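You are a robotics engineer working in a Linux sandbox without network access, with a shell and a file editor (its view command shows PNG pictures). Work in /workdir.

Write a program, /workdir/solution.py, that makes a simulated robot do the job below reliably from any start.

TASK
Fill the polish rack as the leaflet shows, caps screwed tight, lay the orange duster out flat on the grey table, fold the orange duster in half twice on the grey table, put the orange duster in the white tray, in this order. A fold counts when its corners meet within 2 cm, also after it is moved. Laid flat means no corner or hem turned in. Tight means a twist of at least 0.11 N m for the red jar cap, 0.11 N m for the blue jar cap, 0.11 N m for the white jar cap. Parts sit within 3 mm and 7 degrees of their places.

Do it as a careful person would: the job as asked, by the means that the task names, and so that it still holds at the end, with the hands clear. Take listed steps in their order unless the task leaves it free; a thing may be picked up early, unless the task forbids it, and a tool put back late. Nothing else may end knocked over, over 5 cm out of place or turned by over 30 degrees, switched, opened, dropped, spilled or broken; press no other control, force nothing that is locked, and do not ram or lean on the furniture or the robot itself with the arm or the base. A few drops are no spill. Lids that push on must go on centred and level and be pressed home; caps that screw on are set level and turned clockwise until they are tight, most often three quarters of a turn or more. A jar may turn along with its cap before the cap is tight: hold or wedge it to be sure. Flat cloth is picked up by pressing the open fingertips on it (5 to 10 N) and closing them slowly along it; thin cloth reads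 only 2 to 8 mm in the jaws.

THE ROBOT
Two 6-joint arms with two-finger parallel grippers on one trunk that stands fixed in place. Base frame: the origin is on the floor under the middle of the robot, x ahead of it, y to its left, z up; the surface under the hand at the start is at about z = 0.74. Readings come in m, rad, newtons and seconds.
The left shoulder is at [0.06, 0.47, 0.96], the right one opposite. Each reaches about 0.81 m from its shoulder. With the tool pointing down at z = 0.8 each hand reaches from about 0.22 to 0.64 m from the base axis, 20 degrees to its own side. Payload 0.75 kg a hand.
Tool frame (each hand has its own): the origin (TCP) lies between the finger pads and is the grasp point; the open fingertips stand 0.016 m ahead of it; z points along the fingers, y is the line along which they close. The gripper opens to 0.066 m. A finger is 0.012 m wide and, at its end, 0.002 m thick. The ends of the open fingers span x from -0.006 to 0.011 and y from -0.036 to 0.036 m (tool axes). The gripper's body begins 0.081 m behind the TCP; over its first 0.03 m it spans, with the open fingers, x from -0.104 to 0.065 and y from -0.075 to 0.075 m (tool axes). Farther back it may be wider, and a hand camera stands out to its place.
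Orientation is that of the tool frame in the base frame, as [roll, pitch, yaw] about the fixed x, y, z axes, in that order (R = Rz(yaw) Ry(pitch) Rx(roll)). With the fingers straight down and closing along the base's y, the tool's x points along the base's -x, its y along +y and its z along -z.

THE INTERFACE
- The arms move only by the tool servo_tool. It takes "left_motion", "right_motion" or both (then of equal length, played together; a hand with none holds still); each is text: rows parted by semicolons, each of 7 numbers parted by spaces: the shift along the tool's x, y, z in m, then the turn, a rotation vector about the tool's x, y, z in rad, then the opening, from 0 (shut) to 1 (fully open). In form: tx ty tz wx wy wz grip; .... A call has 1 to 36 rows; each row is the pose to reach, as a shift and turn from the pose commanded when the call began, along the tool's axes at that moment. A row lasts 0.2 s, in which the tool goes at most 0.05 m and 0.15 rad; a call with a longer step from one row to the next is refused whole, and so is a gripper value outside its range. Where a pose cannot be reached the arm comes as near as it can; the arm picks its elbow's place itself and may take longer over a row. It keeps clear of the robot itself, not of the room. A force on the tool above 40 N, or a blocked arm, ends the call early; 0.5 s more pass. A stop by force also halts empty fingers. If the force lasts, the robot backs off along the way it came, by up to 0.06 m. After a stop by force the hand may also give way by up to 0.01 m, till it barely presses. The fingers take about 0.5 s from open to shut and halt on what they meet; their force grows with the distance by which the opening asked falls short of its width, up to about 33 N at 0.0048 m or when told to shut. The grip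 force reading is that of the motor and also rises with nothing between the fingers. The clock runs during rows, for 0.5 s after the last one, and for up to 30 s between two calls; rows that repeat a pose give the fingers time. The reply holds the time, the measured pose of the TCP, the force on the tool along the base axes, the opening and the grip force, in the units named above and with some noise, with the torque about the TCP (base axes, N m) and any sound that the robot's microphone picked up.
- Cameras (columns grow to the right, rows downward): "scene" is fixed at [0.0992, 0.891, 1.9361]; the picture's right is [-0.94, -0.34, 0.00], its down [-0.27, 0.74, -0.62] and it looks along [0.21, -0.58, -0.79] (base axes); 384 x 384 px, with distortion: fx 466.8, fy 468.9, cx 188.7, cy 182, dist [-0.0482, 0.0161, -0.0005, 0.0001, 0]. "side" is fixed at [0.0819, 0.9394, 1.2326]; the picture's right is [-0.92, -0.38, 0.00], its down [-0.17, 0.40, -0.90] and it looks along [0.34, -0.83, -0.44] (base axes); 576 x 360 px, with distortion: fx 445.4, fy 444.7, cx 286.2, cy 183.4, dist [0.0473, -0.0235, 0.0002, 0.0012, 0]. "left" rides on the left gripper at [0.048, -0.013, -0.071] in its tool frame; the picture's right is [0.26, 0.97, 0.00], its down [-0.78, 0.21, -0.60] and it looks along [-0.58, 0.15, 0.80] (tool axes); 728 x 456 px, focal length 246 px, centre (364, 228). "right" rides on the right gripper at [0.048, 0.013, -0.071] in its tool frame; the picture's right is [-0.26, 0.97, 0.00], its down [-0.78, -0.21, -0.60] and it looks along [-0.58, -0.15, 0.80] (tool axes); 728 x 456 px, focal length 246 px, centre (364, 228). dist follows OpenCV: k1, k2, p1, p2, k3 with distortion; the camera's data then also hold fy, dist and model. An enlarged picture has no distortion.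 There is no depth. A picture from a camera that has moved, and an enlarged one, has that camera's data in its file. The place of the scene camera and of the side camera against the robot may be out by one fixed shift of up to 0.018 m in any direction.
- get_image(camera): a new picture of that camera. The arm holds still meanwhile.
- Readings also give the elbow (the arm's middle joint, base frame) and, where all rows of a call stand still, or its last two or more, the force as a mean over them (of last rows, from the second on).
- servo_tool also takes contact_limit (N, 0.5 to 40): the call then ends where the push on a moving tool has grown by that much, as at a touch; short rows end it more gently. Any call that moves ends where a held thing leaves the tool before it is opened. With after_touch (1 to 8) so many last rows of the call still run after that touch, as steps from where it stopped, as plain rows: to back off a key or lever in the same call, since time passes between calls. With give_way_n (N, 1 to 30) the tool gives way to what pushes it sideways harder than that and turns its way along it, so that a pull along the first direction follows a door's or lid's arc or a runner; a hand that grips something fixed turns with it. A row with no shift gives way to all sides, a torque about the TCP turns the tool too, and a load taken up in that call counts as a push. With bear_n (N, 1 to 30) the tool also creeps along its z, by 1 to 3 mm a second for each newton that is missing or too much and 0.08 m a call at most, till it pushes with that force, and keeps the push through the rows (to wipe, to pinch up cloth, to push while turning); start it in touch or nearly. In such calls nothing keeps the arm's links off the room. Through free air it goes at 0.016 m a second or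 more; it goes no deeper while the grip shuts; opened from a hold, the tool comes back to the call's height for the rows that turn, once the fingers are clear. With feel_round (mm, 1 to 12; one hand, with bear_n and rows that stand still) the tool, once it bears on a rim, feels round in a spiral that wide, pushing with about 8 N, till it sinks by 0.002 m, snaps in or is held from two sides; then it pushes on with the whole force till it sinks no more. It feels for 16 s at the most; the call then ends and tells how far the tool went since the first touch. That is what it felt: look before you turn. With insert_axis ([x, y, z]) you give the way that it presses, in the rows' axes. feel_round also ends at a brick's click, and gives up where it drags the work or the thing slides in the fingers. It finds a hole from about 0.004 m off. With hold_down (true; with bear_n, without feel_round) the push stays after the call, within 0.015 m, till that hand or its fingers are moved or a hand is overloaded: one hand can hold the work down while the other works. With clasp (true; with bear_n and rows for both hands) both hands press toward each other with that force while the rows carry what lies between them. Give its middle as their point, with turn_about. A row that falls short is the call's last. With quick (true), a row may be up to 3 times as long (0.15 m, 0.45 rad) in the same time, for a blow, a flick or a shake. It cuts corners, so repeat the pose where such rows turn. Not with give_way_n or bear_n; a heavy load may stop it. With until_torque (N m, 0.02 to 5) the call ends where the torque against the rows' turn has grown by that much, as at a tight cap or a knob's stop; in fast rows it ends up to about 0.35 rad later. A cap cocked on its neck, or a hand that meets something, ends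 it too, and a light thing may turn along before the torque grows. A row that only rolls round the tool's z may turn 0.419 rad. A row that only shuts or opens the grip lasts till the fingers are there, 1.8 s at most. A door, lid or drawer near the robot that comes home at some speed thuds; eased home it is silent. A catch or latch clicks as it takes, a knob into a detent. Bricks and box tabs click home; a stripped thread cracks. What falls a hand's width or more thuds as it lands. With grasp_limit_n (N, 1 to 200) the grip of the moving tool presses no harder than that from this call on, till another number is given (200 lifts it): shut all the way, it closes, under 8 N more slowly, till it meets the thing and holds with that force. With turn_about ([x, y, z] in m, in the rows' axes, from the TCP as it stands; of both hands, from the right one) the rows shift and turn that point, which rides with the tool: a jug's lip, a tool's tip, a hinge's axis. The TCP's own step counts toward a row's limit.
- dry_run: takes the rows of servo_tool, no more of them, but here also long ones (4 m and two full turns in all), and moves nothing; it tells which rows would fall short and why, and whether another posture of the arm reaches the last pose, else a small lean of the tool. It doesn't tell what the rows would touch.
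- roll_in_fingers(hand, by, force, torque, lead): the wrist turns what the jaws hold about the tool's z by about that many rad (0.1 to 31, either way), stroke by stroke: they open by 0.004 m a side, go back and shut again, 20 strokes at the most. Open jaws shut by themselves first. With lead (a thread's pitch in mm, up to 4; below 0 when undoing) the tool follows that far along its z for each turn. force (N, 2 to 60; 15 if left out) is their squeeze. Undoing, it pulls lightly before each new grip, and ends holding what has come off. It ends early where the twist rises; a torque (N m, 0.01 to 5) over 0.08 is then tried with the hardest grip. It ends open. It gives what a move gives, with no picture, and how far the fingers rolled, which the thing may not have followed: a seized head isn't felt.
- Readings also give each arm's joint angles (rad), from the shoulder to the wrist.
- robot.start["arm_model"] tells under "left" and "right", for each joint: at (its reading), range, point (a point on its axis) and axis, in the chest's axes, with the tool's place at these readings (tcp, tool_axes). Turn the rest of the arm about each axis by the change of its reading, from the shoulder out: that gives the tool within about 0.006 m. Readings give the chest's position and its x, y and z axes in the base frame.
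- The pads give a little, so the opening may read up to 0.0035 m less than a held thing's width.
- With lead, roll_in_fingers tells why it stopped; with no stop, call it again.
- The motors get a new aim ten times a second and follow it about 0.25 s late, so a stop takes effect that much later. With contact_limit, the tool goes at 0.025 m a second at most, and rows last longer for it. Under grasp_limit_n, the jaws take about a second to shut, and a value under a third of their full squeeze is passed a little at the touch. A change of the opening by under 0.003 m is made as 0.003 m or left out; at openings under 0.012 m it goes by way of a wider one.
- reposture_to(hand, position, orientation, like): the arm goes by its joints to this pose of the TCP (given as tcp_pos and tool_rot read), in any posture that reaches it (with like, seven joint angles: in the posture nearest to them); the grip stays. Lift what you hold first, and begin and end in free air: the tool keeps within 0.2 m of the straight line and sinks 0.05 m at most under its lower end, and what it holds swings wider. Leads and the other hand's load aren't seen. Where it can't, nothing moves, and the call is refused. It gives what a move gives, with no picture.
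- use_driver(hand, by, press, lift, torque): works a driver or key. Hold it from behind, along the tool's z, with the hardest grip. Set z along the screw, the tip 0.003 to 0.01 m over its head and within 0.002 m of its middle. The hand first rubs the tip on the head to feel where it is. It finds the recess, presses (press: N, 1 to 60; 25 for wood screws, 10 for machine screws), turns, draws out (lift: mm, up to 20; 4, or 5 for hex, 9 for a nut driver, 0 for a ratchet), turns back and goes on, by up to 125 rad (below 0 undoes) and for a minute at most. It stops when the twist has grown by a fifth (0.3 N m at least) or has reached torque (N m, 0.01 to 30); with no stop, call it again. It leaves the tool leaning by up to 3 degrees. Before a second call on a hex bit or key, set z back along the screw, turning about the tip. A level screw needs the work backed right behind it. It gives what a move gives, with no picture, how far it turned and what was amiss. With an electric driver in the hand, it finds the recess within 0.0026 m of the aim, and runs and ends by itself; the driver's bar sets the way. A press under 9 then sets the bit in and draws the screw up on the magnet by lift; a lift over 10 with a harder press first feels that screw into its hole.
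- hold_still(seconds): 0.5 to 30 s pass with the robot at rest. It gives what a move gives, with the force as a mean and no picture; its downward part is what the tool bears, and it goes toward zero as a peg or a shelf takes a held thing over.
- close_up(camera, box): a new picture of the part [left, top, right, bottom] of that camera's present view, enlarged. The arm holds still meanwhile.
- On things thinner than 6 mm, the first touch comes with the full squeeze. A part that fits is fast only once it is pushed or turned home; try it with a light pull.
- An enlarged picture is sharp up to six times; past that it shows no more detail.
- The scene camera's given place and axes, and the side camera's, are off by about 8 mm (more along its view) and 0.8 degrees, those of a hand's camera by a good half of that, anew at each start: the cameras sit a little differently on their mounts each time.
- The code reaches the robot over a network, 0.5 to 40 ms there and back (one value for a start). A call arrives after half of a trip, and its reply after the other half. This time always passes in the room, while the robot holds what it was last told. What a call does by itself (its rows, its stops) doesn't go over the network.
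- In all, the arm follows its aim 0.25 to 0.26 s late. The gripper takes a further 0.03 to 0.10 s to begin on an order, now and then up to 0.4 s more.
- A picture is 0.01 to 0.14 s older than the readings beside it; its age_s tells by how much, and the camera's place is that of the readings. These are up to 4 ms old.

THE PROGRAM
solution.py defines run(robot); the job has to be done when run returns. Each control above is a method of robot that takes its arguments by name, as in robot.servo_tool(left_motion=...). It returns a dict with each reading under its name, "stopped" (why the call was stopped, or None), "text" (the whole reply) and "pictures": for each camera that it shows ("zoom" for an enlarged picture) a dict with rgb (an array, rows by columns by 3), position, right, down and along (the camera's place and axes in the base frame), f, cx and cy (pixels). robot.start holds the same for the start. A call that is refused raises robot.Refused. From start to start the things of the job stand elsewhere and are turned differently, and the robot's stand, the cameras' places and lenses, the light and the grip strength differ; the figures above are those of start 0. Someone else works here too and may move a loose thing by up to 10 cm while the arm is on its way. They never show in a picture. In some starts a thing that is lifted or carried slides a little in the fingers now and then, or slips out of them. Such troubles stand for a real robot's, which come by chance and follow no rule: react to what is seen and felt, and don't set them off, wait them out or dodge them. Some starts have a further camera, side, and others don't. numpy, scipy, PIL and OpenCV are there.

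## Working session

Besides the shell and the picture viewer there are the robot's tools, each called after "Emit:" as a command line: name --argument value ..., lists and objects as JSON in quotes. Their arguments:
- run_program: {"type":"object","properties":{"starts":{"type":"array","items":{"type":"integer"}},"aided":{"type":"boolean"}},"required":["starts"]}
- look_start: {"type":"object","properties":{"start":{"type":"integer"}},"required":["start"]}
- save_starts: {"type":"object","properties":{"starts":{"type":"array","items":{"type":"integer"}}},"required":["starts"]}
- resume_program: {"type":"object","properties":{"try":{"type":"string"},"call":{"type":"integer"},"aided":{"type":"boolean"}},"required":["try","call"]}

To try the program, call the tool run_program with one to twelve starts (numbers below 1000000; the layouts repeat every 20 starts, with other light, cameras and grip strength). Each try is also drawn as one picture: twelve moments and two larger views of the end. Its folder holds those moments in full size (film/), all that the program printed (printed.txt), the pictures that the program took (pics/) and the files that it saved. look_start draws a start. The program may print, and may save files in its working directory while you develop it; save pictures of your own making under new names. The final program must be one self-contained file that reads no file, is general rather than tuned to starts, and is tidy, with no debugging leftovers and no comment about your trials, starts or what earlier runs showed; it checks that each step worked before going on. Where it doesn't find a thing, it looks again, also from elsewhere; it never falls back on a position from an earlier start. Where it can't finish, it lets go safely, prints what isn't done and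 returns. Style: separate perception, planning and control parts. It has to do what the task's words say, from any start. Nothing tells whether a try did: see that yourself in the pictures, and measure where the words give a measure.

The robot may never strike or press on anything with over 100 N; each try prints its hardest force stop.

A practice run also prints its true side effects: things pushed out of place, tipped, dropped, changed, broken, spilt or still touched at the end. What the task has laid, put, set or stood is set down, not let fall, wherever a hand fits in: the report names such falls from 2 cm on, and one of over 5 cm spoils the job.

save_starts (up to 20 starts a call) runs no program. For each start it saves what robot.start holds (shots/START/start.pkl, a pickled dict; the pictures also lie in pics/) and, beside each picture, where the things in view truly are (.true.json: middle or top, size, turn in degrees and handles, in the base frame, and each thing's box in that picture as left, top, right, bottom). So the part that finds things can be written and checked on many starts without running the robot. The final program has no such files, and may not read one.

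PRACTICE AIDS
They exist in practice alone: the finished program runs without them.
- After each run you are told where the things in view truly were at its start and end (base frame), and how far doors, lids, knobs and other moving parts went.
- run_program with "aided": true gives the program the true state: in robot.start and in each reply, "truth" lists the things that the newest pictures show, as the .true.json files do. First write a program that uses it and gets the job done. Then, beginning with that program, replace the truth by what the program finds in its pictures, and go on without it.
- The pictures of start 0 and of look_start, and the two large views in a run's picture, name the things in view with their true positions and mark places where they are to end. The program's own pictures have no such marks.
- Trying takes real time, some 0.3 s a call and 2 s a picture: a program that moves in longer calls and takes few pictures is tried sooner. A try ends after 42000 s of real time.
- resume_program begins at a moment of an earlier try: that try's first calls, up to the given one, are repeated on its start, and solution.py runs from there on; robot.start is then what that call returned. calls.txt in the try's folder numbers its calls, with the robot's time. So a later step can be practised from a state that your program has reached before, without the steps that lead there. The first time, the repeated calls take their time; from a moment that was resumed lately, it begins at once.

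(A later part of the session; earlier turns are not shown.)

```bash
cd /workdir && cat src/c_views.py src/d_rack.py
```

```text
# ======================================================================================
# Perception: pictures and edges
# ======================================================================================

PICTURE = np.array([728, 456])
FOCAL = 246.0
# Cross-sections of a finger, from its tip back: tool z, half width, thickness.
FINGER = np.array([[17, 6.5, 3], [-22, 12, 24], [-30, 13, 35], [-40, 14, 42], [-56, 16, 42]]) / 1000


def camera_pose(picture):
    axes = np.column_stack([picture["right"], picture["down"], picture["along"]])
    return pose(Rotation.from_matrix(axes).as_matrix(), picture["position"])


def zoom_box(camera, points, margin):
    """The part of a hand camera's view that holds the points, with a margin round them."""
    local = apply(inv(camera), np.atleast_2d(points))
    depth = np.maximum(local[:, 2:], 0.02)
    where, spread = FOCAL * local[:, :2] / depth, FOCAL * margin * norm(local)[:, None] / depth ** 2
    low, high = (where - spread).min(axis=0), (where + spread).max(axis=0)
    half = np.clip(np.max((high - low) / PICTURE), 1 / 6, 1) * PICTURE / 2
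    middle = np.clip((PICTURE + low + high) / 2, half, PICTURE - half)
    return [int(round(value)) for value in (*(middle - half), *(middle + half))]


def pixels(image, where):
    """Interpolates an image at an array of (column, row) places."""
    flat = (where.reshape(-1, 2) - 0.5).astype(np.float32)
    count = len(flat)
    grid = np.resize(flat, (-(-count // 1024), 1024, 2))
    values = cv2.remap(image, grid, None, cv2.INTER_LINEAR, borderMode=cv2.BORDER_CONSTANT)
    return values.reshape(-1, *image.shape[2:])[:count].reshape(*where.shape[:-1], *image.shape[2:])


def pinhole(camera, points, focal=FOCAL, centre=PICTURE / 2):
    local = apply(inv(camera), points)
    return local[..., :2] / np.maximum(local[..., 2:], 1e-3) * focal + centre


def clear_of_fingers(mount, opening, focal=FOCAL, centre=PICTURE / 2):
    """A mask of the pixels that the fingers leave clear."""
    clear = np.zeros(PICTURE[::-1], np.uint8)
    clear[2:-2, 2:-2] = 1
    for side in (-1, 1):
        sections = [[[x, side * (opening / 2 + y), z] for x in (-half, half) for y in (-0.0007, thick)]
                    for z, half, thick in FINGER]
        sections.append([[x, side * (opening / 2 + y), -0.06] for x in (0.02, 0.03) for y in (0, 0.05)])
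        for a, b in zip(sections, sections[1:]):
            corners = np.clip(pinhole(mount, a + b, focal, centre), -2e4, 2e4)
            cv2.fillConvexPoly(clear, cv2.convexHull(corners.astype(np.int32)), 0)
    return clear


class View:
    """A hand camera's picture, with the camera's calibrated pose and the parts that the fingers leave clear."""

    def __init__(self, picture, arm):
        self.rgb = cv2.GaussianBlur(picture["rgb"].astype(np.float32), (0, 0), 0.8)
        self.focal, self.centre = picture["f"], np.array([picture["cx"], picture["cy"]])
        self.joints, self.opening = arm.joints, arm.opening
        self.aim = inv(arm.reported @ arm.mount) @ camera_pose(picture)
        self.locate(arm)

    def locate(self, arm):
        self.tool = arm.true_tool(self.joints, arm.errors)
        self.camera = self.tool @ arm.true_mount(arm.errors) @ self.aim
        self.clear = clear_of_fingers(inv(self.tool) @ self.camera, self.opening, self.focal, self.centre)

    @property
    def eye(self):
        return self.camera[:3, 3]

    def project(self, points, camera=None):
        return pinhole(self.camera if camera is None else camera, points, self.focal, self.centre)

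    def on_plane(self, where, z):
        flat = (np.asarray(where, float) - self.centre) / self.focal
        rays = np.concatenate([flat, np.ones_like(flat[..., :1])], axis=-1) @ self.camera[:3, :3].T
        return self.eye + rays * (z - self.eye[2]) / np.minimum(rays[..., 2:], -1e-3)

    def sees(self, points):
        return pixels(self.clear, self.project(points)) > 0

    def colours(self, points):
        return pixels(self.rgb, self.project(points))

    def white(self):
        """The colour of the grey table, which fills much of the view, in this picture's light."""
        colours = self.rgb[::4, ::4][self.clear[::4, ::4] > 0]
        greys = colours[np.ptp(colours, axis=1) < 0.3 * colours.max(axis=1)]
        if len(greys) < 50:
            return np.full(3, 160.0)
        light = greys.sum(axis=1)
        return np.median(greys[light > 0.75 * np.percentile(light, 90)], axis=0)

    def edges_near(self, points, directions, span):
        """Seeks the strongest edge across each model point, up to `span` metres to either side.

        Returns the places found, the normals there and the edges' strengths (zero where hidden).
        """
        where = self.project(points)
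        tangents = unit(self.project(points + 1e-4 * directions) - where)
        normals = np.column_stack([-tangents[:, 1], tangents[:, 0]])
        width = max(1.5, span * self.focal / norm(points.mean(axis=0) - self.eye))
        steps = np.arange(-width - 1, width + 1.01, 0.5)
        lines = where[:, None] + steps[:, None] * normals[:, None]
        profile = sum(pixels(self.rgb, lines + k * tangents[:, None]) for k in (-1.5, 0, 1.5)) / 3
        slope = norm(profile[:, 2:] - profile[:, :-2]) * (pixels(self.clear, lines)[:, 1:-1] > 0)
        best = np.argmax(slope[:, 1:-1] * (1 - 0.3 * (steps[2:-2] / width) ** 2), axis=1) + 1
        before, peak, after = (slope[np.arange(len(best)), best + k] for k in (-1, 0, 1))
        offset = steps[best + 1] + 0.5 * np.clip((before - after) / np.minimum(2 * (before + after - 2 * peak), -1e-6), -1, 1)
        summit = (peak >= np.maximum(before, after)) & (np.minimum(before, after) > 0)
        return where + offset[:, None] * normals, normals, peak * summit


class Chart:
    """A grid on a level plane, onto which pictures are laid as if seen from above."""

    def __init__(self, low, high, z, cell):
        self.low, self.z, self.cell = np.array(low[:2], float), z, cell
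        xs, ys = (np.arange(a, b, cell) for a, b in zip(low[:2], high[:2]))
        self.points = np.stack([*np.meshgrid(xs, ys), np.full((len(ys), len(xs)), z)], axis=-1)

    def place(self, cells):
        flat = self.low + np.asarray(cells, float) * self.cell
        return np.concatenate([flat, np.full_like(flat[..., :1], self.z)], axis=-1)

    def cells(self, points):
        return (np.asarray(points)[..., :2] - self.low) / self.cell


# ======================================================================================
# Perception: the rack, which also serves to calibrate the arms
# ======================================================================================

# The rack's frame lies on the mat, with x pointing away from the labels.
RACK_TOP = 0.026
RACK_FLOOR = 0.008
POCKETS = {"coarse": 0.0955, "fine": 0.0355, "finish": -0.0245, "rough": -0.0725, "smooth": -0.1125}
POCKET_X = 0.005
RACK_OUTLINE = rectangle(0, 0, 0.082, 0.256, RACK_TOP)
RACK_MOUTHS = [rectangle(POCKET_X, y, *((0.0392, 0.0392) if y > -0.05 else (0.0512, 0.0232)), RACK_TOP)
               for y in POCKETS.values()]
RACK_LABELS = [rectangle(-0.032, y, 0.014, 0.032, 0.0085) for y in POCKETS.values()]
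RACK_FACES = [rectangle(0.009, 0, 0.064, 0.256, RACK_TOP), *RACK_MOUTHS, *RACK_LABELS]
RACK_EDGES = [np.vstack(lists) for lists in zip(*(along_outline(face, 0.003) for face in RACK_FACES))]
RACK_MARKS = np.vstack([RACK_FACES[0], RACK_LABELS[0][:1], RACK_LABELS[-1][:1]])


def rack_pose(x, y, yaw):
    return pose(rot(yaw * Z), [x, y, MAT])


def rack_candidates(view, low, high, yaws):
    """Poses at which a view from above shows lines like the rack's, on wood-coloured ground."""
    chart = Chart(np.subtract(low, 0.15), np.add(high, 0.15), MAT + RACK_TOP, 0.002)
    seen = view.sees(chart.points)
    colours = view.colours(chart.points) / view.white() + 0.03
    wood = np.clip((colours[..., 0] - colours[..., 2]) / (colours[..., 0] + colours[..., 2]), 0, 0.2) * 5 * seen
    shade = np.log(colours.sum(axis=2)).astype(np.float32)
    slope = cv2.Sobel(shade, -1, 1, 0) + 1j * cv2.Sobel(shade, -1, 0, 1)
    lines = slope ** 2 / (np.abs(slope) ** 2 + 0.3) * cv2.erode(seen.astype(np.uint8), np.ones((5, 5)))
    layers = cv2.GaussianBlur(np.dstack([lines.real, lines.imag, wood]).astype(np.float32), (0, 0), 1.2)
    found = []
    for yaw, scale in itertools.product(yaws, (0.95, 1.0, 1.05)):
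        def cells(points):
            return np.round((points @ rot(yaw * Z).T)[:, :2] * scale / chart.cell + 75).astype(np.int32)
        stencil = np.zeros((151, 151, 3), np.float32)
        for margin, weight in ((0.02, -0.04), (0.0, 0.02)):
            cv2.fillConvexPoly(stencil, cells(RACK_OUTLINE + margin * np.sign(RACK_OUTLINE)), (0, 0, weight))
        columns, rows = cells(RACK_EDGES[0]).T
        across = 2 * (bearing(RACK_EDGES[1].T) + yaw + np.pi / 2)
        stencil[rows, columns, :2] = np.column_stack([np.cos(across), np.sin(across)])
        _, score, _, where = cv2.minMaxLoc(cv2.matchTemplate(layers, stencil, cv2.TM_CCORR))
        found.append((score, yaw, scale, chart.place(np.add(where, 75))))
    found.sort(key=lambda candidate: -candidate[0])
    return [pose(rot(yaw * Z), view.eye + (centre - view.eye) / scale - RACK_TOP * Z)
            for _, yaw, scale, centre in found]


def fit_rack(view, rack, spans=(0.006, 0.004, 0.003, 0.002, 0.0015)):
    """Draws a rack pose onto the picture's edges; also returns the shares of its edges in view and matched."""
    points, directions = RACK_EDGES
    for span in spans:
        places, normals, strength = view.edges_near(apply(rack, points), directions @ rack[:3, :3].T, span)
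        good = strength > 3
        if good.sum() < 60:
            return rack, 0.0, 0.0
        size = norm(rack[:3, 3] - view.eye) / view.focal

        def misses(twist):
            where = view.project(apply(rack @ nudge(twist), points[good]))
            return np.r_[((where - places[good]) * normals[good]).sum(axis=1) * size, twist[3:5] * 0.002]

        fit = least_squares(misses, np.zeros(6), loss="cauchy", f_scale=span / 5, x_scale=0.01)
        rack = rack @ nudge(fit.x)
    visible = view.sees(apply(rack, points))
    return rack, visible.mean(), np.sum(np.abs(fit.fun) < max(0.0007, 0.7 * size)) / max(visible.sum(), 1)


def spot_rack(view, low, high, yaws):
    """The rack's pose as this view alone gives it, or None."""
    fits = [fit_rack(view, rack) for rack in rack_candidates(view, low, high, yaws)[:4]]
    rack, visible, matched = max(fits, key=lambda fit: fit[2] * min(fit[1], 0.7))
    return rack if visible > 0.45 and matched > 0.45 and angle_between(rack[:3, 2], Z) < 0.2 else None


def calibrate(arm, sightings, rack, free_rack):
    """Fits the arm's errors to (view, pixels of the rack's marks) pairs; returns the rack's pose and the misfit."""
    slack = np.r_[0.02, 0.02, 0.02, 0.06, 0.06, 0.06, [0.01] * 3, [0.008] * 3, [0.01] * 3]
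    slack[[0, 6, 7]] *= 0.1 if free_rack else 2

    def rack_at(values):
        return rack @ nudge([values[15], values[16], 0, 0, 0, values[17]]) if free_rack else rack

    def misses(values):
        errors, marks = values[:15], apply(rack_at(values), RACK_MARKS)
        mount = arm.true_mount(errors)
        pixel_misses = [(view.project(marks, arm.true_tool(view.joints, errors) @ mount @ view.aim) - seen).ravel()
                        * FOCAL / view.focal for view, seen in sightings]
        return np.r_[np.concatenate(pixel_misses), 0.5 * errors / slack, values[15:]]

    fit = least_squares(misses, np.r_[arm.errors, 0, 0, 0], x_scale=0.01)
    fit = least_squares(misses, fit.x, loss="cauchy", x_scale=0.01)
    arm.errors = fit.x[:15]
    return rack_at(fit.x), np.abs(fit.fun[:-18]).reshape(len(sightings), -1).mean(axis=1)
```

```bash
cd /workdir && cat src/g_cloth.py src/h_plan.py src/j_job.py dev/harness.py build.py o.sh
```

```text
# ======================================================================================
# Perception: the duster
# ======================================================================================

SIDE = 0.27
THICKNESS = 0.004
STEP = 0.002


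def orangeness(colours, white):
    """Above zero for the duster's colour, below it for everything else."""
    red, green, blue = np.moveaxis(colours / white + 0.01, -1, 0)
    return np.minimum(np.log(red / green) - 0.31, np.log(green / blue) - 0.12)


def evenly_spaced(outline):
    """A closed outline, smoothed, running anticlockwise in steps of STEP."""
    if np.cross(outline, np.roll(outline, -1, axis=0))[:, 2].sum() < 0:
        outline = outline[::-1]
    outline = np.mean([np.roll(outline, shift, axis=0) for shift in range(-2, 3)], axis=0)
    way = np.r_[0, np.cumsum(norm(np.diff(outline, axis=0)))]
    return np.column_stack([np.interp(np.arange(0, way[-1] + STEP / 2, STEP), way, values) for values in outline.T])


class Spread:
    """The duster's outline, as far as all the views agree on it."""

    def __init__(self, views, z=TABLE + THICKNESS):
        self.chart = chart = Chart((0.15, -0.7), (0.85, 0.6), z, 0.0015)
        seen = np.array([view.sees(chart.points) for view in views])
        orange = np.array([orangeness(view.colours(chart.points), view.white()) > 0 for view in views]) & seen
        mask = (orange.any(axis=0) & (orange == seen).all(axis=0)).astype(np.uint8)
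        mask = cv2.morphologyEx(cv2.morphologyEx(mask, cv2.MORPH_CLOSE, np.ones((3, 3))), cv2.MORPH_OPEN, np.ones((3, 3)))
        contours, _ = cv2.findContours(mask, cv2.RETR_EXTERNAL, cv2.CHAIN_APPROX_NONE)
        contour = max(contours, key=cv2.contourArea, default=np.zeros((1, 1, 2), np.int32))
        self.area = cv2.contourArea(contour) * chart.cell ** 2
        self.outline = evenly_spaced(chart.place(contour[:, 0]))
        self.mask = cv2.drawContours(np.zeros_like(mask), [contour], -1, 1, cv2.FILLED)
        self.centre = chart.points[self.mask > 0].mean(axis=0)
        blind = cv2.dilate((~seen.any(axis=0)).astype(np.uint8), np.ones((7, 7)))
        self.unseen = self.outline[pixels(blind, chart.cells(self.outline) + 0.5) > 0]

    def at(self, index):
        return self.outline[np.asarray(index) % len(self.outline)]

    def angles(self, reach):
        """The outline's inner angle at each of its points, measured over `reach` steps to either side."""
        ahead, behind = (np.roll(self.outline, shift, axis=0) - self.outline for shift in (-reach, reach))
        return (bearing(behind.T) - bearing(ahead.T)) % (2 * np.pi)

    def tips(self):
        """The outline's sharp points: their indices, and how much each looks like a corner of the duster."""
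        near, middle, far = (self.angles(reach) for reach in (8, 14, 20))
        sharpness = near + middle
        sharpest = np.min([np.roll(sharpness, shift) for shift in range(-10, 11)], axis=0)
        found = np.flatnonzero((sharpness == sharpest) & (middle < 2.3))
        misfit = ((near - 1.75) / 0.5) ** 2 + ((middle - 1.65) / 0.45) ** 2 + ((far - 1.6) / 0.5) ** 2
        return found, np.exp(-misfit[found] / 2)

    def inward(self, index):
        return unit(np.cross(Z, self.at(index + 5) - self.at(index - 5)))


# ======================================================================================
# Planning
# ======================================================================================

SIGHT_LINE = unit(np.array([-0.23, 0.0, 1.0]))


def parking(arm):
    """Where a hand waits, high up and to its own side."""
    place = arm.shoulder + [0.22, -0.06 * arm.sense, 0.1]
    return pose(downward(arm.bearing_to(place)), place)


def looking_at(arm, target, turn, distance):
    """The tool pose of this orientation whose camera has the target in clear view past the fingers."""
    eye = arm.true_mount(arm.errors)[:3, 3]
    return pose(turn, target - turn @ (eye + SIGHT_LINE * distance))


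def sight_test(arm):
    """A function that tells which points the camera would see from a tool pose, past the open fingers."""
    mount = arm.true_mount(arm.errors)
    clear = cv2.erode(clear_of_fingers(mount, FULL_OPENING), np.ones((21, 21)))

    def in_sight(frame, points):
        columns, rows = np.clip(pinhole(frame @ mount, points), 0, PICTURE - 1).astype(int).T
        return clear[rows, columns] > 0

    return in_sight


def vantage(arm, points, side=None):
    """A pose from which the camera sees the points, from near by and steeply above, or from the given side."""
    centre, in_sight, options = np.mean(points, axis=0), sight_test(arm), []
    home = arm.bearing_to(centre)
    for lean, swing, roll, distance in itertools.product(np.arange(-0.3, 0.8, 0.12), (-0.8, 0, 0.8),
                                                         np.linspace(-1.6, 1.6, 9), (0.17, 0.22, 0.28, 0.35, 0.42)):
        frame = looking_at(arm, centre, downward(home + roll, lean, home + swing), distance)
        if frame[2, 3] > TABLE + 0.11 and frame[0, 3] > 0.2 and arm.reaches(frame):
            rays = unit(apply(frame, arm.mount[:3, 3]) - points)
            steepness = rays[:, 2] if side is None else np.maximum(rays @ unit(Z + 0.6 * side), 0)
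            options.append((np.mean(in_sight(frame, points) * steepness ** 1.5) - 0.4 * distance - 0.02 * abs(roll), frame))
    if not options:
        raise Setback(f"the {arm.side} hand cannot get a view of {np.round(centre, 2)}")
    return max(options, key=lambda option: option[0])[1]


def calibration_poses(arm, rack, count):
    """Poses that see the rack and differ as much as possible in every joint."""
    centre, in_sight, options = rack[:3, 3], sight_test(arm), []
    marks = apply(rack, RACK_EDGES[0][::12])
    steepest = 0.45 if norm(centre - arm.shoulder) < 0.7 else 0.8
    draws = np.random.default_rng(0).uniform([0.22, -0.55, 0.14, -1.7, 0, -np.pi], [centre[0], 0.15, 0.42, 1.7, steepest, np.pi],
                                             (12000, 6))
    for x, y, height, roll, lean, toward in draws:
        place = np.array([x, centre[1] + y, TABLE + height])
        frame = pose(downward(arm.bearing_to(place) + roll, lean, toward), place)
        if angle_between(place - centre, Z) < 1.0 and in_sight(frame, marks).mean() > 0.85 and arm.reaches(frame, 0.1):
            joints = arm.solve(frame)
            if abs(joints[3]) < 0.9 and 0.4 < joints[4] < 1.9:
                options.append((frame, joints * [2, 1.5, 1, 1.5, 1, 1], norm(place - centre) + 0.08))
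    if len(options) < count:
        raise Setback(f"the {arm.side} hand cannot get the rack into view")
    nearest = min(distance for _, _, distance in options)
    postures = np.array([posture for _, posture, _ in options])
    merit = np.array([(nearest / distance) ** 0.7 for _, _, distance in options])
    chosen = [int(np.argmin(norm(postures - postures.mean(axis=0))))]
    while len(chosen) < count:
        chosen.append(int(np.argmax(merit * norm(postures[:, None] - postures[chosen]).min(axis=1))))
    tour = chosen[:1]
    while len(tour) < count:
        tour.append(min(set(chosen) - set(tour), key=lambda k: norm(postures[k] - postures[tour[-1]])))
    return [options[k][0] for k in tour]


# ======================================================================================
# The job
# ======================================================================================

class Bench:
    """Gets the robot ready: finds the rack and calibrates both arms on it."""

    def __init__(self, body):
        self.body = body
        self.rack = None

    def search_rack(self, arm):
        for y, lean in ((0.35, 0.45), (0.35, 0.2), (0.15, 0.45), (0.55, 0.45), (0.35, 0.7)):
            self.body.move({arm: pose(downward(0, lean), [0.36, y, TABLE + 0.28])})
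            view = self.body.look(arm)
            for rack in rack_candidates(view, (0.3, y - 0.3), (0.7, y + 0.3), np.radians(np.arange(0, 360, 5)))[:1]:
                close = self.body.look(arm, apply(rack, RACK_OUTLINE), 0.04)
                yaws = bearing(rack[:3, 0]) + np.radians([-4, 0, 4, 176, 180, 184])
                rack = spot_rack(close, rack[:2, 3] - 0.03, rack[:2, 3] + 0.03, yaws)
                if rack is not None:
                    return rack_pose(*rack[:2, 3], bearing(rack[:3, 0]))
        raise Setback("the rack was not found")

    def calibrate(self, arm, free_rack):
        sightings, misfit = [], []
        for frame in calibration_poses(arm, self.rack, 10):
            self.body.move({arm: frame}, rest=1)
            view = self.body.look(arm, apply(self.rack, RACK_OUTLINE), 0.025 if len(sightings) > 2 else 0.06)
            yaws = bearing(self.rack[:3, 0]) + np.radians([-6, -3, 0, 3, 6])
            rack = spot_rack(view, self.rack[:2, 3] - 0.06, self.rack[:2, 3] + 0.06, yaws)
            if rack is not None:
                sightings.append((view, view.project(apply(rack, RACK_MARKS))))
                self.rack, misfit = calibrate(arm, sightings, self.rack, free_rack)
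        return len(sightings) >= 6 and np.sort(misfit)[-2] < 1.0

    def prepare(self):
        left, right = self.body.arms
        self.body.move({right: parking(right)})
        self.rack = self.search_rack(left)
        self.calibrate(left, True)
        self.body.move({left: parking(left)})
        self.calibrate(right, False)
        self.body.move({right: parking(right)})


import sys,time,os; sys.path.insert(0,'/workdir/dev')
import hx; hx.G=globals()
np.set_printoptions(precision=1,suppress=True,linewidth=220)
class D: n=0; clock=0; truth={}; t0=time.time(); f=open('out.txt','w'); reply=None; verbose=False; nv=0
def say(*a): print('[%d %.0fs/%.0f]'%(D.n,D.clock,time.time()-D.t0),*a,file=D.f,flush=True)
def mm(x): return np.round(np.asarray(x)*1000,1)
def dg(x): return np.round(np.degrees(x),1)
def diff(A,B): return '%s %s'%(mm(A[:3,3]-B[:3,3]),dg(rotvec(A[:3,:3]@B[:3,:3].T)))
_call=Body.call
def call(s,control,**kw):
    D.n+=1; r=_call(s,control,**kw); D.clock=r.get('clock',D.clock)
    if 'left_tcp_pos' in r: D.reply=r
    for t in r.get('truth') or []: D.truth[t['name']]=t
    short=[k for k in r if 'short' in k]
    if r.get('stopped') or short or D.verbose: say('  call',control,{k:v for k,v in kw.items() if 'motion' not in k},r.get('stopped'),[(k,r[k]) for k in short])
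    return r
Body.call=call
_play=Body.play
def play(s,routes,*a,**k):
    before={arm:(arm.joints.copy(),arm.lag.copy(),D.n) for arm in routes}; r=_play(s,routes,*a,**k)
    with open('moves.txt','a') as f:
        for arm,route in routes.items():
            if not r and not k.get('pressing') and D.n==before[arm][2]+1: print(int(arm.sense),*np.round(np.r_[before[arm][0],before[arm][1],route[-1],arm.joints,arm.lag,k.get('rest',0),len(route)],5),file=f)
    return r
Body.play=play
_look=Body.look
os.makedirs('v',exist_ok=True)
def look(s,*a,**k):
    v=_look(s,*a,**k); v.n=D.n; hx.dump(v,'v/%04d.pkl'%D.n); return v
Body.look=look
def snap(body,cam='scene',at=None,rad=.25):
    """dev picture from a fixed camera"""
    p=D.cams.get(cam) or D.cams['scene']; cam=cam if cam in D.cams else 'scene'
    if at is None: r=body.call('get_image',camera=cam); im=r['pictures'][cam]['rgb']
    else:
        d=np.array(at)-p['position']; z=d@p['along']; c=np.array([p['f']*(d@p['right'])/z+p['cx'],p['f']*(d@p['down'])/z+p['cy']]); q=p['f']*rad/z; H,W=p['rgb'].shape[:2]
        try: r=body.call('close_up',camera=cam,box=[int(x) for x in (max(0,c[0]-q),max(0,c[1]-q*H/W),min(W,c[0]+q),min(H,c[1]+q*H/W))]); im=r['pictures']['zoom']['rgb']
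        except Setback: return
    cv2.imwrite('v/%04d.png'%D.n,im[...,::-1])
def checkpoint(name,obj):
    hx.dump((obj,D.n,D.truth,D.cams),'ck_%s.pkl'%name); say('checkpoint',name,'at call',D.n)
def begin(robot):
    D.cams={k:v for k,v in robot.start['pictures'].items() if k in('scene','side')}
    for t in robot.start.get('truth') or []: D.truth[t['name']]=t
def restore(robot,run,name):
    obj,D.n,D.truth,D.cams=hx.load('/workdir/runs/%s*/ck_%s.pkl'%(run,name)); obj.body.robot=robot
    return obj
def watch(name,show,owner=None):
    f=getattr(owner,name) if owner else globals()[name]
    def g(*a,**k):
        try: r=f(*a,**k)
        except Setback as e: say(name,'Setback',e); raise
        say(name,show(r,*a,**k)); return r
    if owner: setattr(owner,name,g)
    else: globals()[name]=g
def cloth_truth():
    d=D.truth.get('orange duster',{}); return (mm(d.get('own_corners',0)).astype(int).tolist(),'top',d.get('top_z'),'open',d.get('lies_open'))
def chart_png(views,sp=None,lo=(.22,-.3),hi=(.75,.35),z=TABLE+.004,marks=()):
    ch=Chart(lo,hi,z,.001); im=np.zeros(ch.points.shape,np.float32)
    for v in views[::-1]: s=v.sees(ch.points); im[s]=(v.colours(ch.points)/v.white()*170)[s]
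    im=np.clip(im,0,255).astype(np.uint8)
    if sp is not None: cv2.polylines(im,[ch.cells(sp.outline).astype(np.int32)],True,(0,255,0))
    for c in D.truth.get('orange duster',{}).get('own_corners',[]): cv2.circle(im,tuple(int(x) for x in ch.cells(c)),3,(0,0,255),-1)
    for c in marks: cv2.circle(im,tuple(int(x) for x in ch.cells(c)),4,(255,0,255),-1)
    cv2.imwrite('v/%04dc.png'%D.n,im.transpose(1,0,2)[::-1,::-1,::-1])
#!/usr/bin/env python
# usage: build.py [exp file] [NAME=value ...]   (no exp file: final build)
import sys,glob
src=''.join(open(f).read() for f in sorted(glob.glob('/workdir/src/*.py'))).rstrip('\n')+'\n'
if len(sys.argv)>1:
    src+='\n'+open('/workdir/dev/harness.py').read()+'\n'+''.join('%s=%r\n'%tuple(a.split('=',1)) for a in sys.argv[2:])+open('/workdir/exp/%s.py'%sys.argv[1]).read()
open('/workdir/solution.py','w').write(src)
compile(src,'solution.py','exec')
#!/bin/bash
# o.sh RUNPREFIX : print out.txt compactly
for f in /workdir/runs/$1*/out.txt; do echo "== $f"; sed -E 's/array//g; s/np\.float64//g; s/ +/ /g; s/\[ /[/g; s/ \]/]/g; s/\(\[/[/g; s/\]\)/]/g' $f; done
```

```bash
cd /workdir && cat exp/cl.py exp/cl2.py exp/cl3.py
```

```text
def leaning(arm,tip,yaw,lean=0,toward=None):
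    """tool pose with its fingertips at tip"""
    for l in np.arange(lean,1.25,.03):
        R=downward(yaw,l,arm.bearing_to(tip) if toward is None else toward); T=pose(R,np.array(tip)-FINGERTIP*R[:,2])
        if arm.reaches(T): return T
    raise Setback('unreachable %s %s'%(arm.side,tip))
def tip_of(T): return apply(T,[0,0,FINGERTIP])
def near_yaw(arm,p,yaw): return arm.bearing_to(p)+wrap(yaw-arm.bearing_to(p),np.pi)
def pinch_pose(arm,p,closing,dev=.8):
    best=[]
    for d in np.linspace(-dev,dev,13):
        yaw=near_yaw(arm,p,bearing(closing)-np.pi/2+d)
        try: T=leaning(arm,p,yaw,0,yaw)
        except Setback: continue
        l=angle_between(T[:3,2],-Z)
        if l<.85: best.append((abs(d)+.8*l,T))
    if not best: raise Setback('no pinch')
    return min(best,key=lambda o:o[0])[1]
def yaw_of(T):
    ax=np.cross(T[:3,2],-Z); R=rot(unit(ax)*angle_between(T[:3,2],-Z))@T[:3,:3]; return bearing(-R[:,0])
def survey(body,pts,both=True):
    views=[]; pts=np.array(pts)
    for k in range(4):
        arm=body.arms[::-1][k%2]; other=body.arms[arm is body.left]
        G={arm:vantage(arm,pts)}
        if norm(other.tool[:3,3]-G[arm][:3,3])<.35: G[other]=parking(other)
        body.move(G,grip=1); views.append(body.look(arm)); sp=Spread(views)
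        pts=sp.outline[::20] if k==0 or not len(sp.unseen) else np.vstack([sp.unseen[::3],sp.outline[::100]])
        if not len(sp.unseen) and k>0: break
    chart_png(views,sp); say('survey',len(views),'area %.2f'%(sp.area/SIDE**2),'unseen',len(sp.unseen),[(*mm(sp.at(i)[:2]).astype(int).tolist(),round(l,2)) for i,l in zip(*sp.tips())],'\n      truth',cloth_truth())
    return sp
def zone(x,y,a=.16,b=.14): r=rectangle(x,y,2*a,2*b,TABLE); return np.vstack([r,along_outline(r,.06)[0]])
def state(body,tag,arms): say(tag,[(a.side[0],mm(tip_of(a.tool)),mm(a.opening),a.force) for a in arms])
def close_look(body,arms): [body.look(a,apply(a.tool,[0,0,.01]),.04) for a in arms]
def pinch(body,G,width=.04,force=7,rows=10,look=1):
    arms=list(G); g=width/FULL_OPENING
    body.move({a:shifted(G[a],.08*Z) for a in G},grip=g)
    body.move({a:shifted(G[a],.025*Z) for a in G},speed=.1)
    body.move({a:shifted(G[a],.004*Z) for a in G},speed=.05)
    body.servo({a:[[0,0,0,0,0,0,g]]*4 for a in G},bear_n=force); state(body,' borne',arms)
    if look>1: close_look(body,arms)
    r=body.servo({a:[[0,0,0,0,0,0,x] for x in [*np.linspace(g,0,rows+1)[1:],0,0]] for a in G},bear_n=force)
    if r['stopped']: body.set_grip(arms,0,4)
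    state(body,' shut',arms)
    body.move({a:shifted(a.tool,.04*Z) for a in G},speed=.08); state(body,' lifted',arms)
    if look: close_look(body,arms)
def release(body,arms,away):
    body.set_grip(arms,.03); body.follow({a:[shifted(a.tool,away+.01*Z),shifted(a.tool,away+.09*Z)] for a in arms},speed=.12)
def hem_options(sp):
    idx,like=sp.tips(); n=len(sp.outline); out=[]
    for k,i in enumerate(idx):
        for s in (1,-1):
            for m in range(1,len(idx)):
                kk=(k+s*m)%len(idx); steps=(s*(idx[kk]-i))%n
                if .19<steps*STEP<.31 and norm(sp.at(i)-sp.at(idx[kk]))>.13: out.append((like[k]*like[kk]*.8**(m-1),i,s,steps,True))
            steps=20
            while steps<130:
                P=sp.at(i+s*np.arange(steps+1)); e=unit(P[-1]-P[0])
                if np.abs(np.cross(P-P[0],e)[:,2]).max()>.008: break
                steps+=2
            if steps*STEP>.12: out.append((like[k]*steps*STEP/SIDE*.6,i,s,steps-4,False))
    return sorted(out,key=lambda o:-o[0])
def two_hand(body,pts,inwards,gap2,ymid,x0,x1,h0):
    flip=pts[0][1]<pts[1][1]; order=[1,0] if flip else [0,1]
    P={a:pts[k] for a,k in zip(body.arms,order)}
    G={a:pinch_pose(a,at_height(pts[k],TABLE+.003),inwards[k]) for a,k in zip(body.arms,order)}
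    pinch(body,G,look=2)
    L,R=body.arms; span=tip_of(L.tool)-tip_of(R.tool); gap=norm(span); gap2=max(gap,gap2); turn=wrap(np.pi/2-bearing(span)); mid=(tip_of(L.tool)+tip_of(R.tool))/2
    yaws={a:yaw_of(a.tool) for a in P}; yc=ymid+(-1 if flip else 1)*(SIDE-.04-gap2)/2
    twist={a:wrap(-yaws[a]+np.pi/2-turn,np.pi)+turn for a in P}
    def at(c,s=1): return {a:leaning(a,c-a.sense*(gap+s*(gap2-gap))/2*heading(np.pi/2-(1-s)*turn),yaws[a]+s*twist[a]) for a in P}
    top=np.array([x0,yc,TABLE+h0])
    W=[at(at_height(mid+(top-mid)*s**2,mid[2]+(top[2]-mid[2])*np.sin(s*np.pi/2)),s) for s in np.linspace(0,1,6)[1:]]
    body.follow({a:[w[a] for w in W] for a in P},speed=.15,rest=3); snap(body,'side',[x0,yc,TABLE+.15],.35); state(body,' hung',P)
    W=[at(np.array([x0+(x1-x0)*s,yc,TABLE+.02+(h0-.02)*max(0,1-s/.9)])) for s in np.linspace(0,1,11)[1:]]
    body.follow({a:[w[a] for w in W] for a in P},speed=.12); snap(body,'side',[(x0+x1)/2,yc,TABLE+.05],.25); state(body,' laid',P)
    release(body,list(P),.02*np.sign(x1-x0)*X)
def spread_step(body,sp,ymid,xn):
    C=hem_options(sp); say('options',[(round(c[0],2),mm(sp.at(c[1])[:2]),c[2],c[3]*2,c[4]) for c in C[:4]])
    _,i,s,steps,full=C[0]; I=[i+s*11,i+s*(steps-11)]
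    two_hand(body,[sp.at(k)+.004*sp.inward(k) for k in I],[sp.inward(k) for k in I],.22 if full else 0,ymid,xn+.29,xn,.29 if full else .33)
def from_dish(body,ymid,xn):
    L,R=body.arms
    body.move({R:vantage(R,zone(.42,-.33,.12,.12))}); v=body.look(R); sp=Spread([v],TABLE+.035); chart_png([v],sp,(.22,-.6),(.8,0),TABLE+.035)
    far=sp.outline[np.argmax(norm(sp.outline-sp.centre))]; g=sp.centre+.4*(far-sp.centre); e=unit(far-sp.centre)
    G=pinch_pose(R,at_height(g,TABLE+.022),np.cross(e,Z))
    body.move({R:shifted(G,.09*Z)},grip=.7); body.move({R:G},speed=.06)
    body.set_grip([R],0,4); state(body,'shut',[R]); body.look(R); yaw=yaw_of(R.tool)
    body.follow({R:[leaning(R,at_height(sp.centre,TABLE+.2),yaw),leaning(R,at_height(sp.centre,TABLE+.38),yaw)]})
    body.move({R:leaning(R,[xn,ymid,TABLE+.36],yaw)},rest=2); state(body,'up',[R]); snap(body,'side',[xn,ymid,TABLE+.2],.35)
    body.follow({R:[leaning(R,[xn+dx,ymid,TABLE+h],yaw) for dx,h in ((0,.3),(.06,.22),(.13,.14),(.2,.07),(.27,.04))]},speed=.15)
    release(body,[R],0*X)
exec(open('/workdir/exp/cl.py').read())
HAND=np.array([[[-.104,-.085,-.14],[.065,.085,-.081]],[[-.06,-.04,-.24],[.05,.04,-.14]],[[-.016,-.055,-.081],[.016,.055,-.03]],[[-.008,-.035,-.03],[.008,.035,.016]]])
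HAND_PTS=np.vstack([[lo+(hi-lo)*s for s in itertools.product((0,.25,.5,.75,1),(0,.25,.5,.75,1),(0,1)) if {0,1}&set(s[:2])] for lo,hi in HAND])
def hand_gap(A,B):
    g=[]
    for a,b in ((A,B),(B,A)):
        p=apply(inv(b)@a,HAND_PTS)[:,None]
        g.append(norm(np.maximum(np.maximum(HAND[:,0]-p,p-HAND[:,1]),0)).min())
    return min(g)
def at_tip(tip,R): return pose(R,np.array(tip)-FINGERTIP*R[:,2])
def pinch_options(arm,p,closing,dev=.8,both=True):
    out=[]
    for d in np.linspace(-dev,dev,7) if dev else [0]:
        for half in (0,np.pi):
            yaw=bearing(closing)-np.pi/2+d+half
            off=abs(wrap(yaw-arm.bearing_to(p)))
            if off>2.2: continue
            for l in np.arange(-.6,.85,.1):
                T=at_tip(p,downward(yaw,l))
                if arm.reaches(T,.1) and arm.reaches(shifted(T,.08*Z)): out.append((abs(d)**2+.5*l*l+.1*off,T))
    return sorted(out,key=lambda o:o[0])
def pair(oa,ob,gap=.025):
    for c,A,B in sorted(((a[0]+b[0],a[1],b[1]) for a in oa for b in ob),key=lambda o:o[0]):
        if hand_gap(A,B)>gap: return A,B
    raise Setback('no pair')
def describe(T): return 'yaw %.0f lean %.0f to %.0f'%(dg(yaw_of(T)),dg(angle_between(T[:3,2],-Z)),dg(bearing(T[:3,2])))
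def pinch(body,G,width=.04,force=7,rows=8,look=1):
    arms=list(G); g=width/FULL_OPENING
    body.move({a:shifted(G[a],.06*Z) for a in G},grip=g)
    body.move({a:shifted(G[a],.02*Z) for a in G},speed=.1)
    body.move({a:shifted(G[a],.002*Z) for a in G},speed=.05); state(body,' down',arms)
    body.servo({a:[[0,0,0,0,0,0,g]]*4 for a in G},bear_n=force); state(body,' borne',arms)
    if look>1: close_look(body,arms)
    r=body.servo({a:[[0,0,0,0,0,0,x] for x in [*np.linspace(g,0,rows+1)[1:],0]] for a in G},bear_n=force)
    if r['stopped']: body.set_grip(arms,0,4)
    state(body,' shut',arms)
    body.move({a:shifted(a.tool,.04*Z) for a in G},speed=.08); state(body,' lifted',arms)
    if look: close_look(body,arms)
def carry_pair(body,c,gap,yaws,span=np.pi/2):
    """poses for both hands with tips gap apart about c"""
    L,R=body.arms; O=[]
    for a in body.arms:
        p=c-a.sense*gap/2*heading(span); o=[]
        for l in np.arange(0,1.2,.08):
            for sw in (-.6,-.3,0,.3,.6):
                T=at_tip(p,downward(yaws[a],l,a.bearing_to(p)+sw))
                if a.reaches(T,.08): o.append((l*l+.1*sw*sw,T))
        O.append(sorted(o,key=lambda o:o[0])[:30])
    return dict(zip(body.arms,pair(*O,gap=.02)))
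def two_hand(body,pts,inwards,gap2,ymid,x0,x1,h0):
    flip=pts[0][1]<pts[1][1]; order=[1,0] if flip else [0,1]
    G=dict(zip(body.arms,pair(*[pinch_options(a,at_height(pts[k],TABLE+.003),inwards[k]) for a,k in zip(body.arms,order)])))
    say('pinch',[describe(T) for T in G.values()],mm(hand_gap(*G.values())))
    pinch(body,G,look=2); P=body.arms
    L,R=body.arms; span=tip_of(L.tool)-tip_of(R.tool); gap=norm(span); gap2=max(gap,gap2); turn=wrap(np.pi/2-bearing(span)); mid=(tip_of(L.tool)+tip_of(R.tool))/2
    yaws={a:yaw_of(a.tool) for a in P}; yc=ymid+(-1 if flip else 1)*(SIDE-.04-gap2)/2
    def at(c,s=1): return carry_pair(body,c,gap+min(1,3*s)*(gap2-gap),{a:yaws[a]+s*turn for a in P},np.pi/2-(1-s)*turn)
    top=np.array([x0,yc,TABLE+h0])
    W=[at(at_height(mid+(top-mid)*s**2,mid[2]+(top[2]-mid[2])*np.sin(s*np.pi/2)),s) for s in np.linspace(0,1,6)[1:]]
    say([[describe(T) for T in w.values()] for w in W])
    body.follow({a:[w[a] for w in W] for a in P},speed=.15,rest=3); snap(body,'side',[x0,yc,TABLE+.15],.35); state(body,' hung',P)
    W=[at(np.array([x0+(x1-x0)*s,yc,TABLE+.02+(h0-.02)*max(0,1-s/.9)])) for s in np.linspace(0,1,11)[1:]]
    body.follow({a:[w[a] for w in W] for a in P},speed=.12); snap(body,'side',[(x0+x1)/2,yc,TABLE+.05],.25); state(body,' laid',P)
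    release(body,list(P),.02*np.sign(x1-x0)*X)
exec(open('/workdir/exp/cl2.py').read())
LEANS=np.array(sorted([(a,b,0) for a in np.arange(-15,16)*.08 for b in np.arange(-15,16)*.08],key=lambda v:np.hypot(*v[:2])))
def stance(arm,tip,yaw,lean=np.zeros(3)):
    for l in LEANS+lean:
        T=at_tip(tip,downward(yaw,norm(l),bearing(l)))
        if norm(l)<1.2 and arm.reaches(T,.08) and arm.solve(T)[4]>.35: return T
    raise Setback('unreachable %s %s'%(arm.side,mm(tip)))
def corners_of(sp):
    idx,like=sp.tips(); P=sp.at(idx[np.argsort(-like)[:4]]); c=P.mean(0)
    return [P[np.argmax((P-c)@d)] for d in ([1,1,0],[1,-1,0],[-1,1,0],[-1,-1,0])]
def refine(body,arm,p,z=TABLE+THICKNESS,tol=.025):
    v=body.look(arm,[p],.06); sp=Spread([v],z); idx,like=sp.tips()
    ok=[(norm((sp.at(i)-p)[:2]),i) for i,l in zip(idx,like) if l>.3 and (not len(sp.unseen) or norm(sp.unseen-sp.at(i)).min()>.008)]
    if not ok or min(ok)[0]>tol: say('  no corner',arm.side); return p
    q=sp.at(min(ok)[1]); say('  corner',arm.side,mm(q-p)); return q
def pinch2(body,G,width=.044,depth=.006,look=1):
    arms=list(G); g=width/FULL_OPENING
    G={a:shifted(T,(TABLE-min(apply(T,[0,s*width/2,FINGERTIP])[2] for s in (-1,1)))*Z) for a,T in G.items()}
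    body.move({a:shifted(G[a],.03*Z) for a in G},speed=.1,grip=g)
    body.move({a:shifted(G[a],.012*Z) for a in G},speed=.08)
    body.move({a:shifted(G[a],-depth*Z) for a in G},speed=.05,rest=1,pressing=True); state(body,' down',arms)
    if look>1: close_look(body,arms)
    ws=[*np.arange(width-.008,.012,-.008),0,0]
    r=body.servo({a:[[0,0,0,0,0,0,w/FULL_OPENING] for k,w in enumerate(ws)] for a in G})
    if r['stopped']: body.set_grip(arms,0,2)
    state(body,' shut',arms)

def fold1(body,sp,side=0,inset=.012,short=.018,H=.085,endlean=.4):
    L,R=body.arms; fl,fr,nl,nr=corners_of(sp); c=(fl+fr+nl+nr)/4
    src={L:fl,R:fr}; dst={L:nl,R:nr}
    def plan(): return dict(zip(body.arms,pair(*[pinch_options(a,at_height(src[a]+inset*unit(c-src[a]),TABLE+.002),unit(c-src[a]),.3) for a in body.arms])))
    G=plan(); body.move({a:shifted(G[a],.06*Z) for a in G},grip=1)
    for a in G:
        q=refine(body,a,src[a]); G[a]=shifted(G[a],(q-src[a])*[1,1,0]); src[a]=q
    say('pinch',[describe(T) for T in G.values()]); pinch2(body,G,look=1)
    u=unit(nl+nr-fl-fr); P0={a:(tip_of(a.tool),yaw_of(a.tool)) for a in G}
    def way(a,ss):
        p0,y0=P0[a]; y1=y0+2*wrap(bearing(u)+np.pi/2-y0,np.pi); p1=at_height(dst[a]-short*u+side*np.cross(u,Z)+.008*unit(sum(dst.values())-2*dst[a]),TABLE+.014)
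        return [stance(a,p0+(p1-p0)*s+H*np.sin(np.pi*s**.75)*Z,y0+(y1-y0)*min(1,s/.8),endlean*s*unit(c-dst[a])) for s in ss]
    body.follow({a:way(a,[.05,.15,.3,.45,.6,.7]) for a in G},speed=.12); snap(body,'side',c+.05*Z,.25); state(body,' mid',G)
    for a in G: dst[a]=refine(body,a,dst[a]-.015*u,tol=.04)
    u=unit(np.cross(Z,dst[L]-dst[R]))
    body.follow({a:way(a,[.8,.9]) for a in G},speed=.1)
    body.follow({a:way(a,[1]) for a in G},speed=.06); snap(body,'side',c+.05*Z,.25); state(body,' laid',G); say(mm(dst[L]),mm(dst[R]))
    say([describe(a.tool) for a in G]); body.set_grip(list(G),.02,1)
    body.follow({a:[shifted(a.tool,.02*unit(dst[a]-c)+.015*Z),shifted(a.tool,.03*unit(dst[a]-c)+.08*Z)] for a in G},speed=.12); snap(body,'side',c+.02*Z,.2)
def box_of(sp):
    (x,y),(w,h),a=cv2.minAreaRect(sp.outline[:,:2].astype(np.float32)); a=np.radians(a)
    if w>h: w,h,a=h,w,a+np.pi/2
    a=wrap(a,np.pi); return np.array([x,y,TABLE]),heading(a),heading(a+np.pi/2),w,h

def edge_at(body,arm,p,u):
    sp=Spread([body.look(arm,[p],.06)],TABLE+.006); P=sp.outline; P=P[np.abs(np.cross(P-p,u)[:,2])<.006]; return P[np.argmin(norm(P-p))]
def withdraw(body,arms,aways):
    W={}
    for a,d in zip(arms,aways):
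        p=tip_of(a.tool); l=unit(a.tool[:3,2]*[1,1,0])*angle_between(a.tool[:3,2],-Z)
        W[a]=[stance(a,p+.02*d+.015*Z,yaw_of(a.tool),l),stance(a,p+.03*d+.08*Z,yaw_of(a.tool),l)]
    body.follow(W,speed=.12)
def fold2(body,sp,arm,along=.045,short=.034,H=.1,endz=.02):
    fl,fr,nl,nr=corners_of(sp); c=(fl+fr+nl+nr)/4
    (sn,sf),(dn,df)=((nr,fr),(nl,fl)) if arm is body.right else ((nl,fl),(nr,fr))
    u=unit(dn-sn); e=unit(np.cross(u,Z)); e*=np.sign(e@(sf-sn)); other=body.arms[arm is body.left]
    if along: src,d,inner,width,tilt=sn+along*unit(sf-sn),u,.025,.036,.28
    else: src,d,inner,width,tilt=sn,unit(u+e),.032,.044,.1
    y0=near_yaw(arm,src,bearing(d)-np.pi/2)
    if not along: y0=arm.bearing_to(dn)+wrap(bearing(u)-np.pi/2-arm.bearing_to(dn),np.pi); y0+=wrap(bearing(d)-bearing(u))
    G=stance(arm,at_height(src+(inner-width/2)*d,TABLE+.004),y0,tilt*d); say(describe(G))
    body.move({other:parking(other),arm:shifted(G,.06*Z)},grip=1)
    q=edge_at(body,arm,src,d) if along else refine(body,arm,src); G=shifted(G,(q-src)*[1,1,0])
    pinch2(body,{arm:G},width=width,depth=.004); p0=tip_of(arm.tool)
    def way(ss):
        e1=unit(df-dn); u1=np.cross(e1,Z); u1*=np.sign(u1@u); y1=y0+2*wrap(bearing(u)-np.pi/2-y0,np.pi)+wrap(bearing(u1)-bearing(u))
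        p1=at_height(dn+(along or .008)*e1-short*u1,TABLE+endz)
        return {arm:[stance(arm,p0+(p1-p0)*s+H*(2*np.sqrt(s*(1-s)) if s>.5 else np.sin(np.pi*s))*Z,y0+(y1-y0)*min(1,s/.8),tilt*d*(1-s)-.3*s*u) for s in ss]}
    body.follow(way([.05,.15]),speed=.1); close_look(body,[arm]); state(body,' lifted',[arm])
    body.follow(way([.3,.45,.6]),speed=.12); snap(body,'side',c+.05*Z,.2)
    v=body.look(arm,[dn,df],.04); s2=Spread([v],TABLE+.007); e0=unit(df-dn); P=s2.outline; t=(P-dn)@e0; off=(P-dn)@u
    ok=(t>.02)&(t<norm(df-dn)-.025)&(np.abs(off)<.03)
    if len(s2.unseen): ok&=norm(P[:,None]-s2.unseen).min(1)>.004
    k=np.polyfit(t[ok],off[ok],1); say('edge',ok.sum(),mm(k[1]),dg(k[0])); w=norm(df-dn); dn=dn+k[1]*u; df=df+(k[1]+k[0]*w)*u
    body.follow(way([.7,.8,.9,.96]),speed=.1); body.look(arm,[dn,df],.03); body.follow(way([1]),speed=.06); snap(body,'side',c+.05*Z,.2); state(body,' laid',[arm]); say(describe(arm.tool),mm(dn),mm(df))
    body.set_grip([arm],.025,1); withdraw(body,[arm],[u]); snap(body,'side',c+.02*Z,.2)

def to_tray(body,sp,tray,tyaw,tilt=.55,width=.06,inset=.016):
    L,arm=body.arms; fl,fr,nl,nr=corners_of(sp); c=(fl+fr+nl+nr)/4; p=(nr+fr)/2; u=unit(np.cross(Z,fr-nr))
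    y0=near_yaw(arm,p,bearing(u)-np.pi/2); G=stance(arm,at_height(p+inset*u,TABLE+.02),y0,tilt*u); say(describe(G))
    body.move({L:parking(L),arm:shifted(G,.07*Z)},grip=1); body.look(arm,[p],.08)
    pinch2(body,{arm:G},width=width,depth=.001,look=2); p0=tip_of(arm.tool); snap(body,'side',c+.02*Z,.2)
    body.follow({arm:[stance(arm,p0+.03*Z+.005*u,y0,tilt*u),stance(arm,p0+.09*Z+.03*u,y0,.3*u),stance(arm,p0+.17*Z+.06*u,y0,.1*u)]},speed=.1); state(body,' lifted',[arm]); snap(body,'side',c+.08*Z,.2)
    v=heading(tyaw); y1=y0+wrap(tyaw-bearing(u))
    def at(d,h,l): return stance(arm,at_height(tray+d*v,TABLE+h),y1,l*v)
    body.move({arm:at(.04,.2,.1)},speed=.15,rest=2); snap(body,'scene',tray+.08*Z,.25)
    body.follow({arm:[at(.04,.135,.1),at(.015,.11,.2),at(-.02,.07,.3),at(-.05,.04,.35),at(-.06,.028,.35)]},speed=.08); state(body,' laid',[arm]); say(describe(arm.tool)); body.look(arm,[tray],.1); snap(body,'side',tray,.2)
    body.set_grip([arm],.035,1); p=tip_of(arm.tool)
    body.follow({arm:[stance(arm,p-.012*v+.03*Z,y1,.3*v),stance(arm,p-.02*v+.12*Z,y1,.3*v)]},speed=.1); body.set_grip([arm],1,1); body.look(arm,[tray],.1); say(cloth_truth()); snap(body,'side',tray,.2)
def offsets(dirn):
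    C=np.array(D.truth['orange duster']['own_corners']); C=C[np.argsort(C[:,2])]; a=heading(dirn); 
    C0=np.array(D.truth['orange duster']['own_corners']); d=C0-C0[0]
    say('OFFSETS along',mm(d@a),'across',mm(d@np.cross(a,Z)),'z',mm(d[:,2]),'spread',mm(norm((C0[:,None]-C0)[...,:2]).max()))
```

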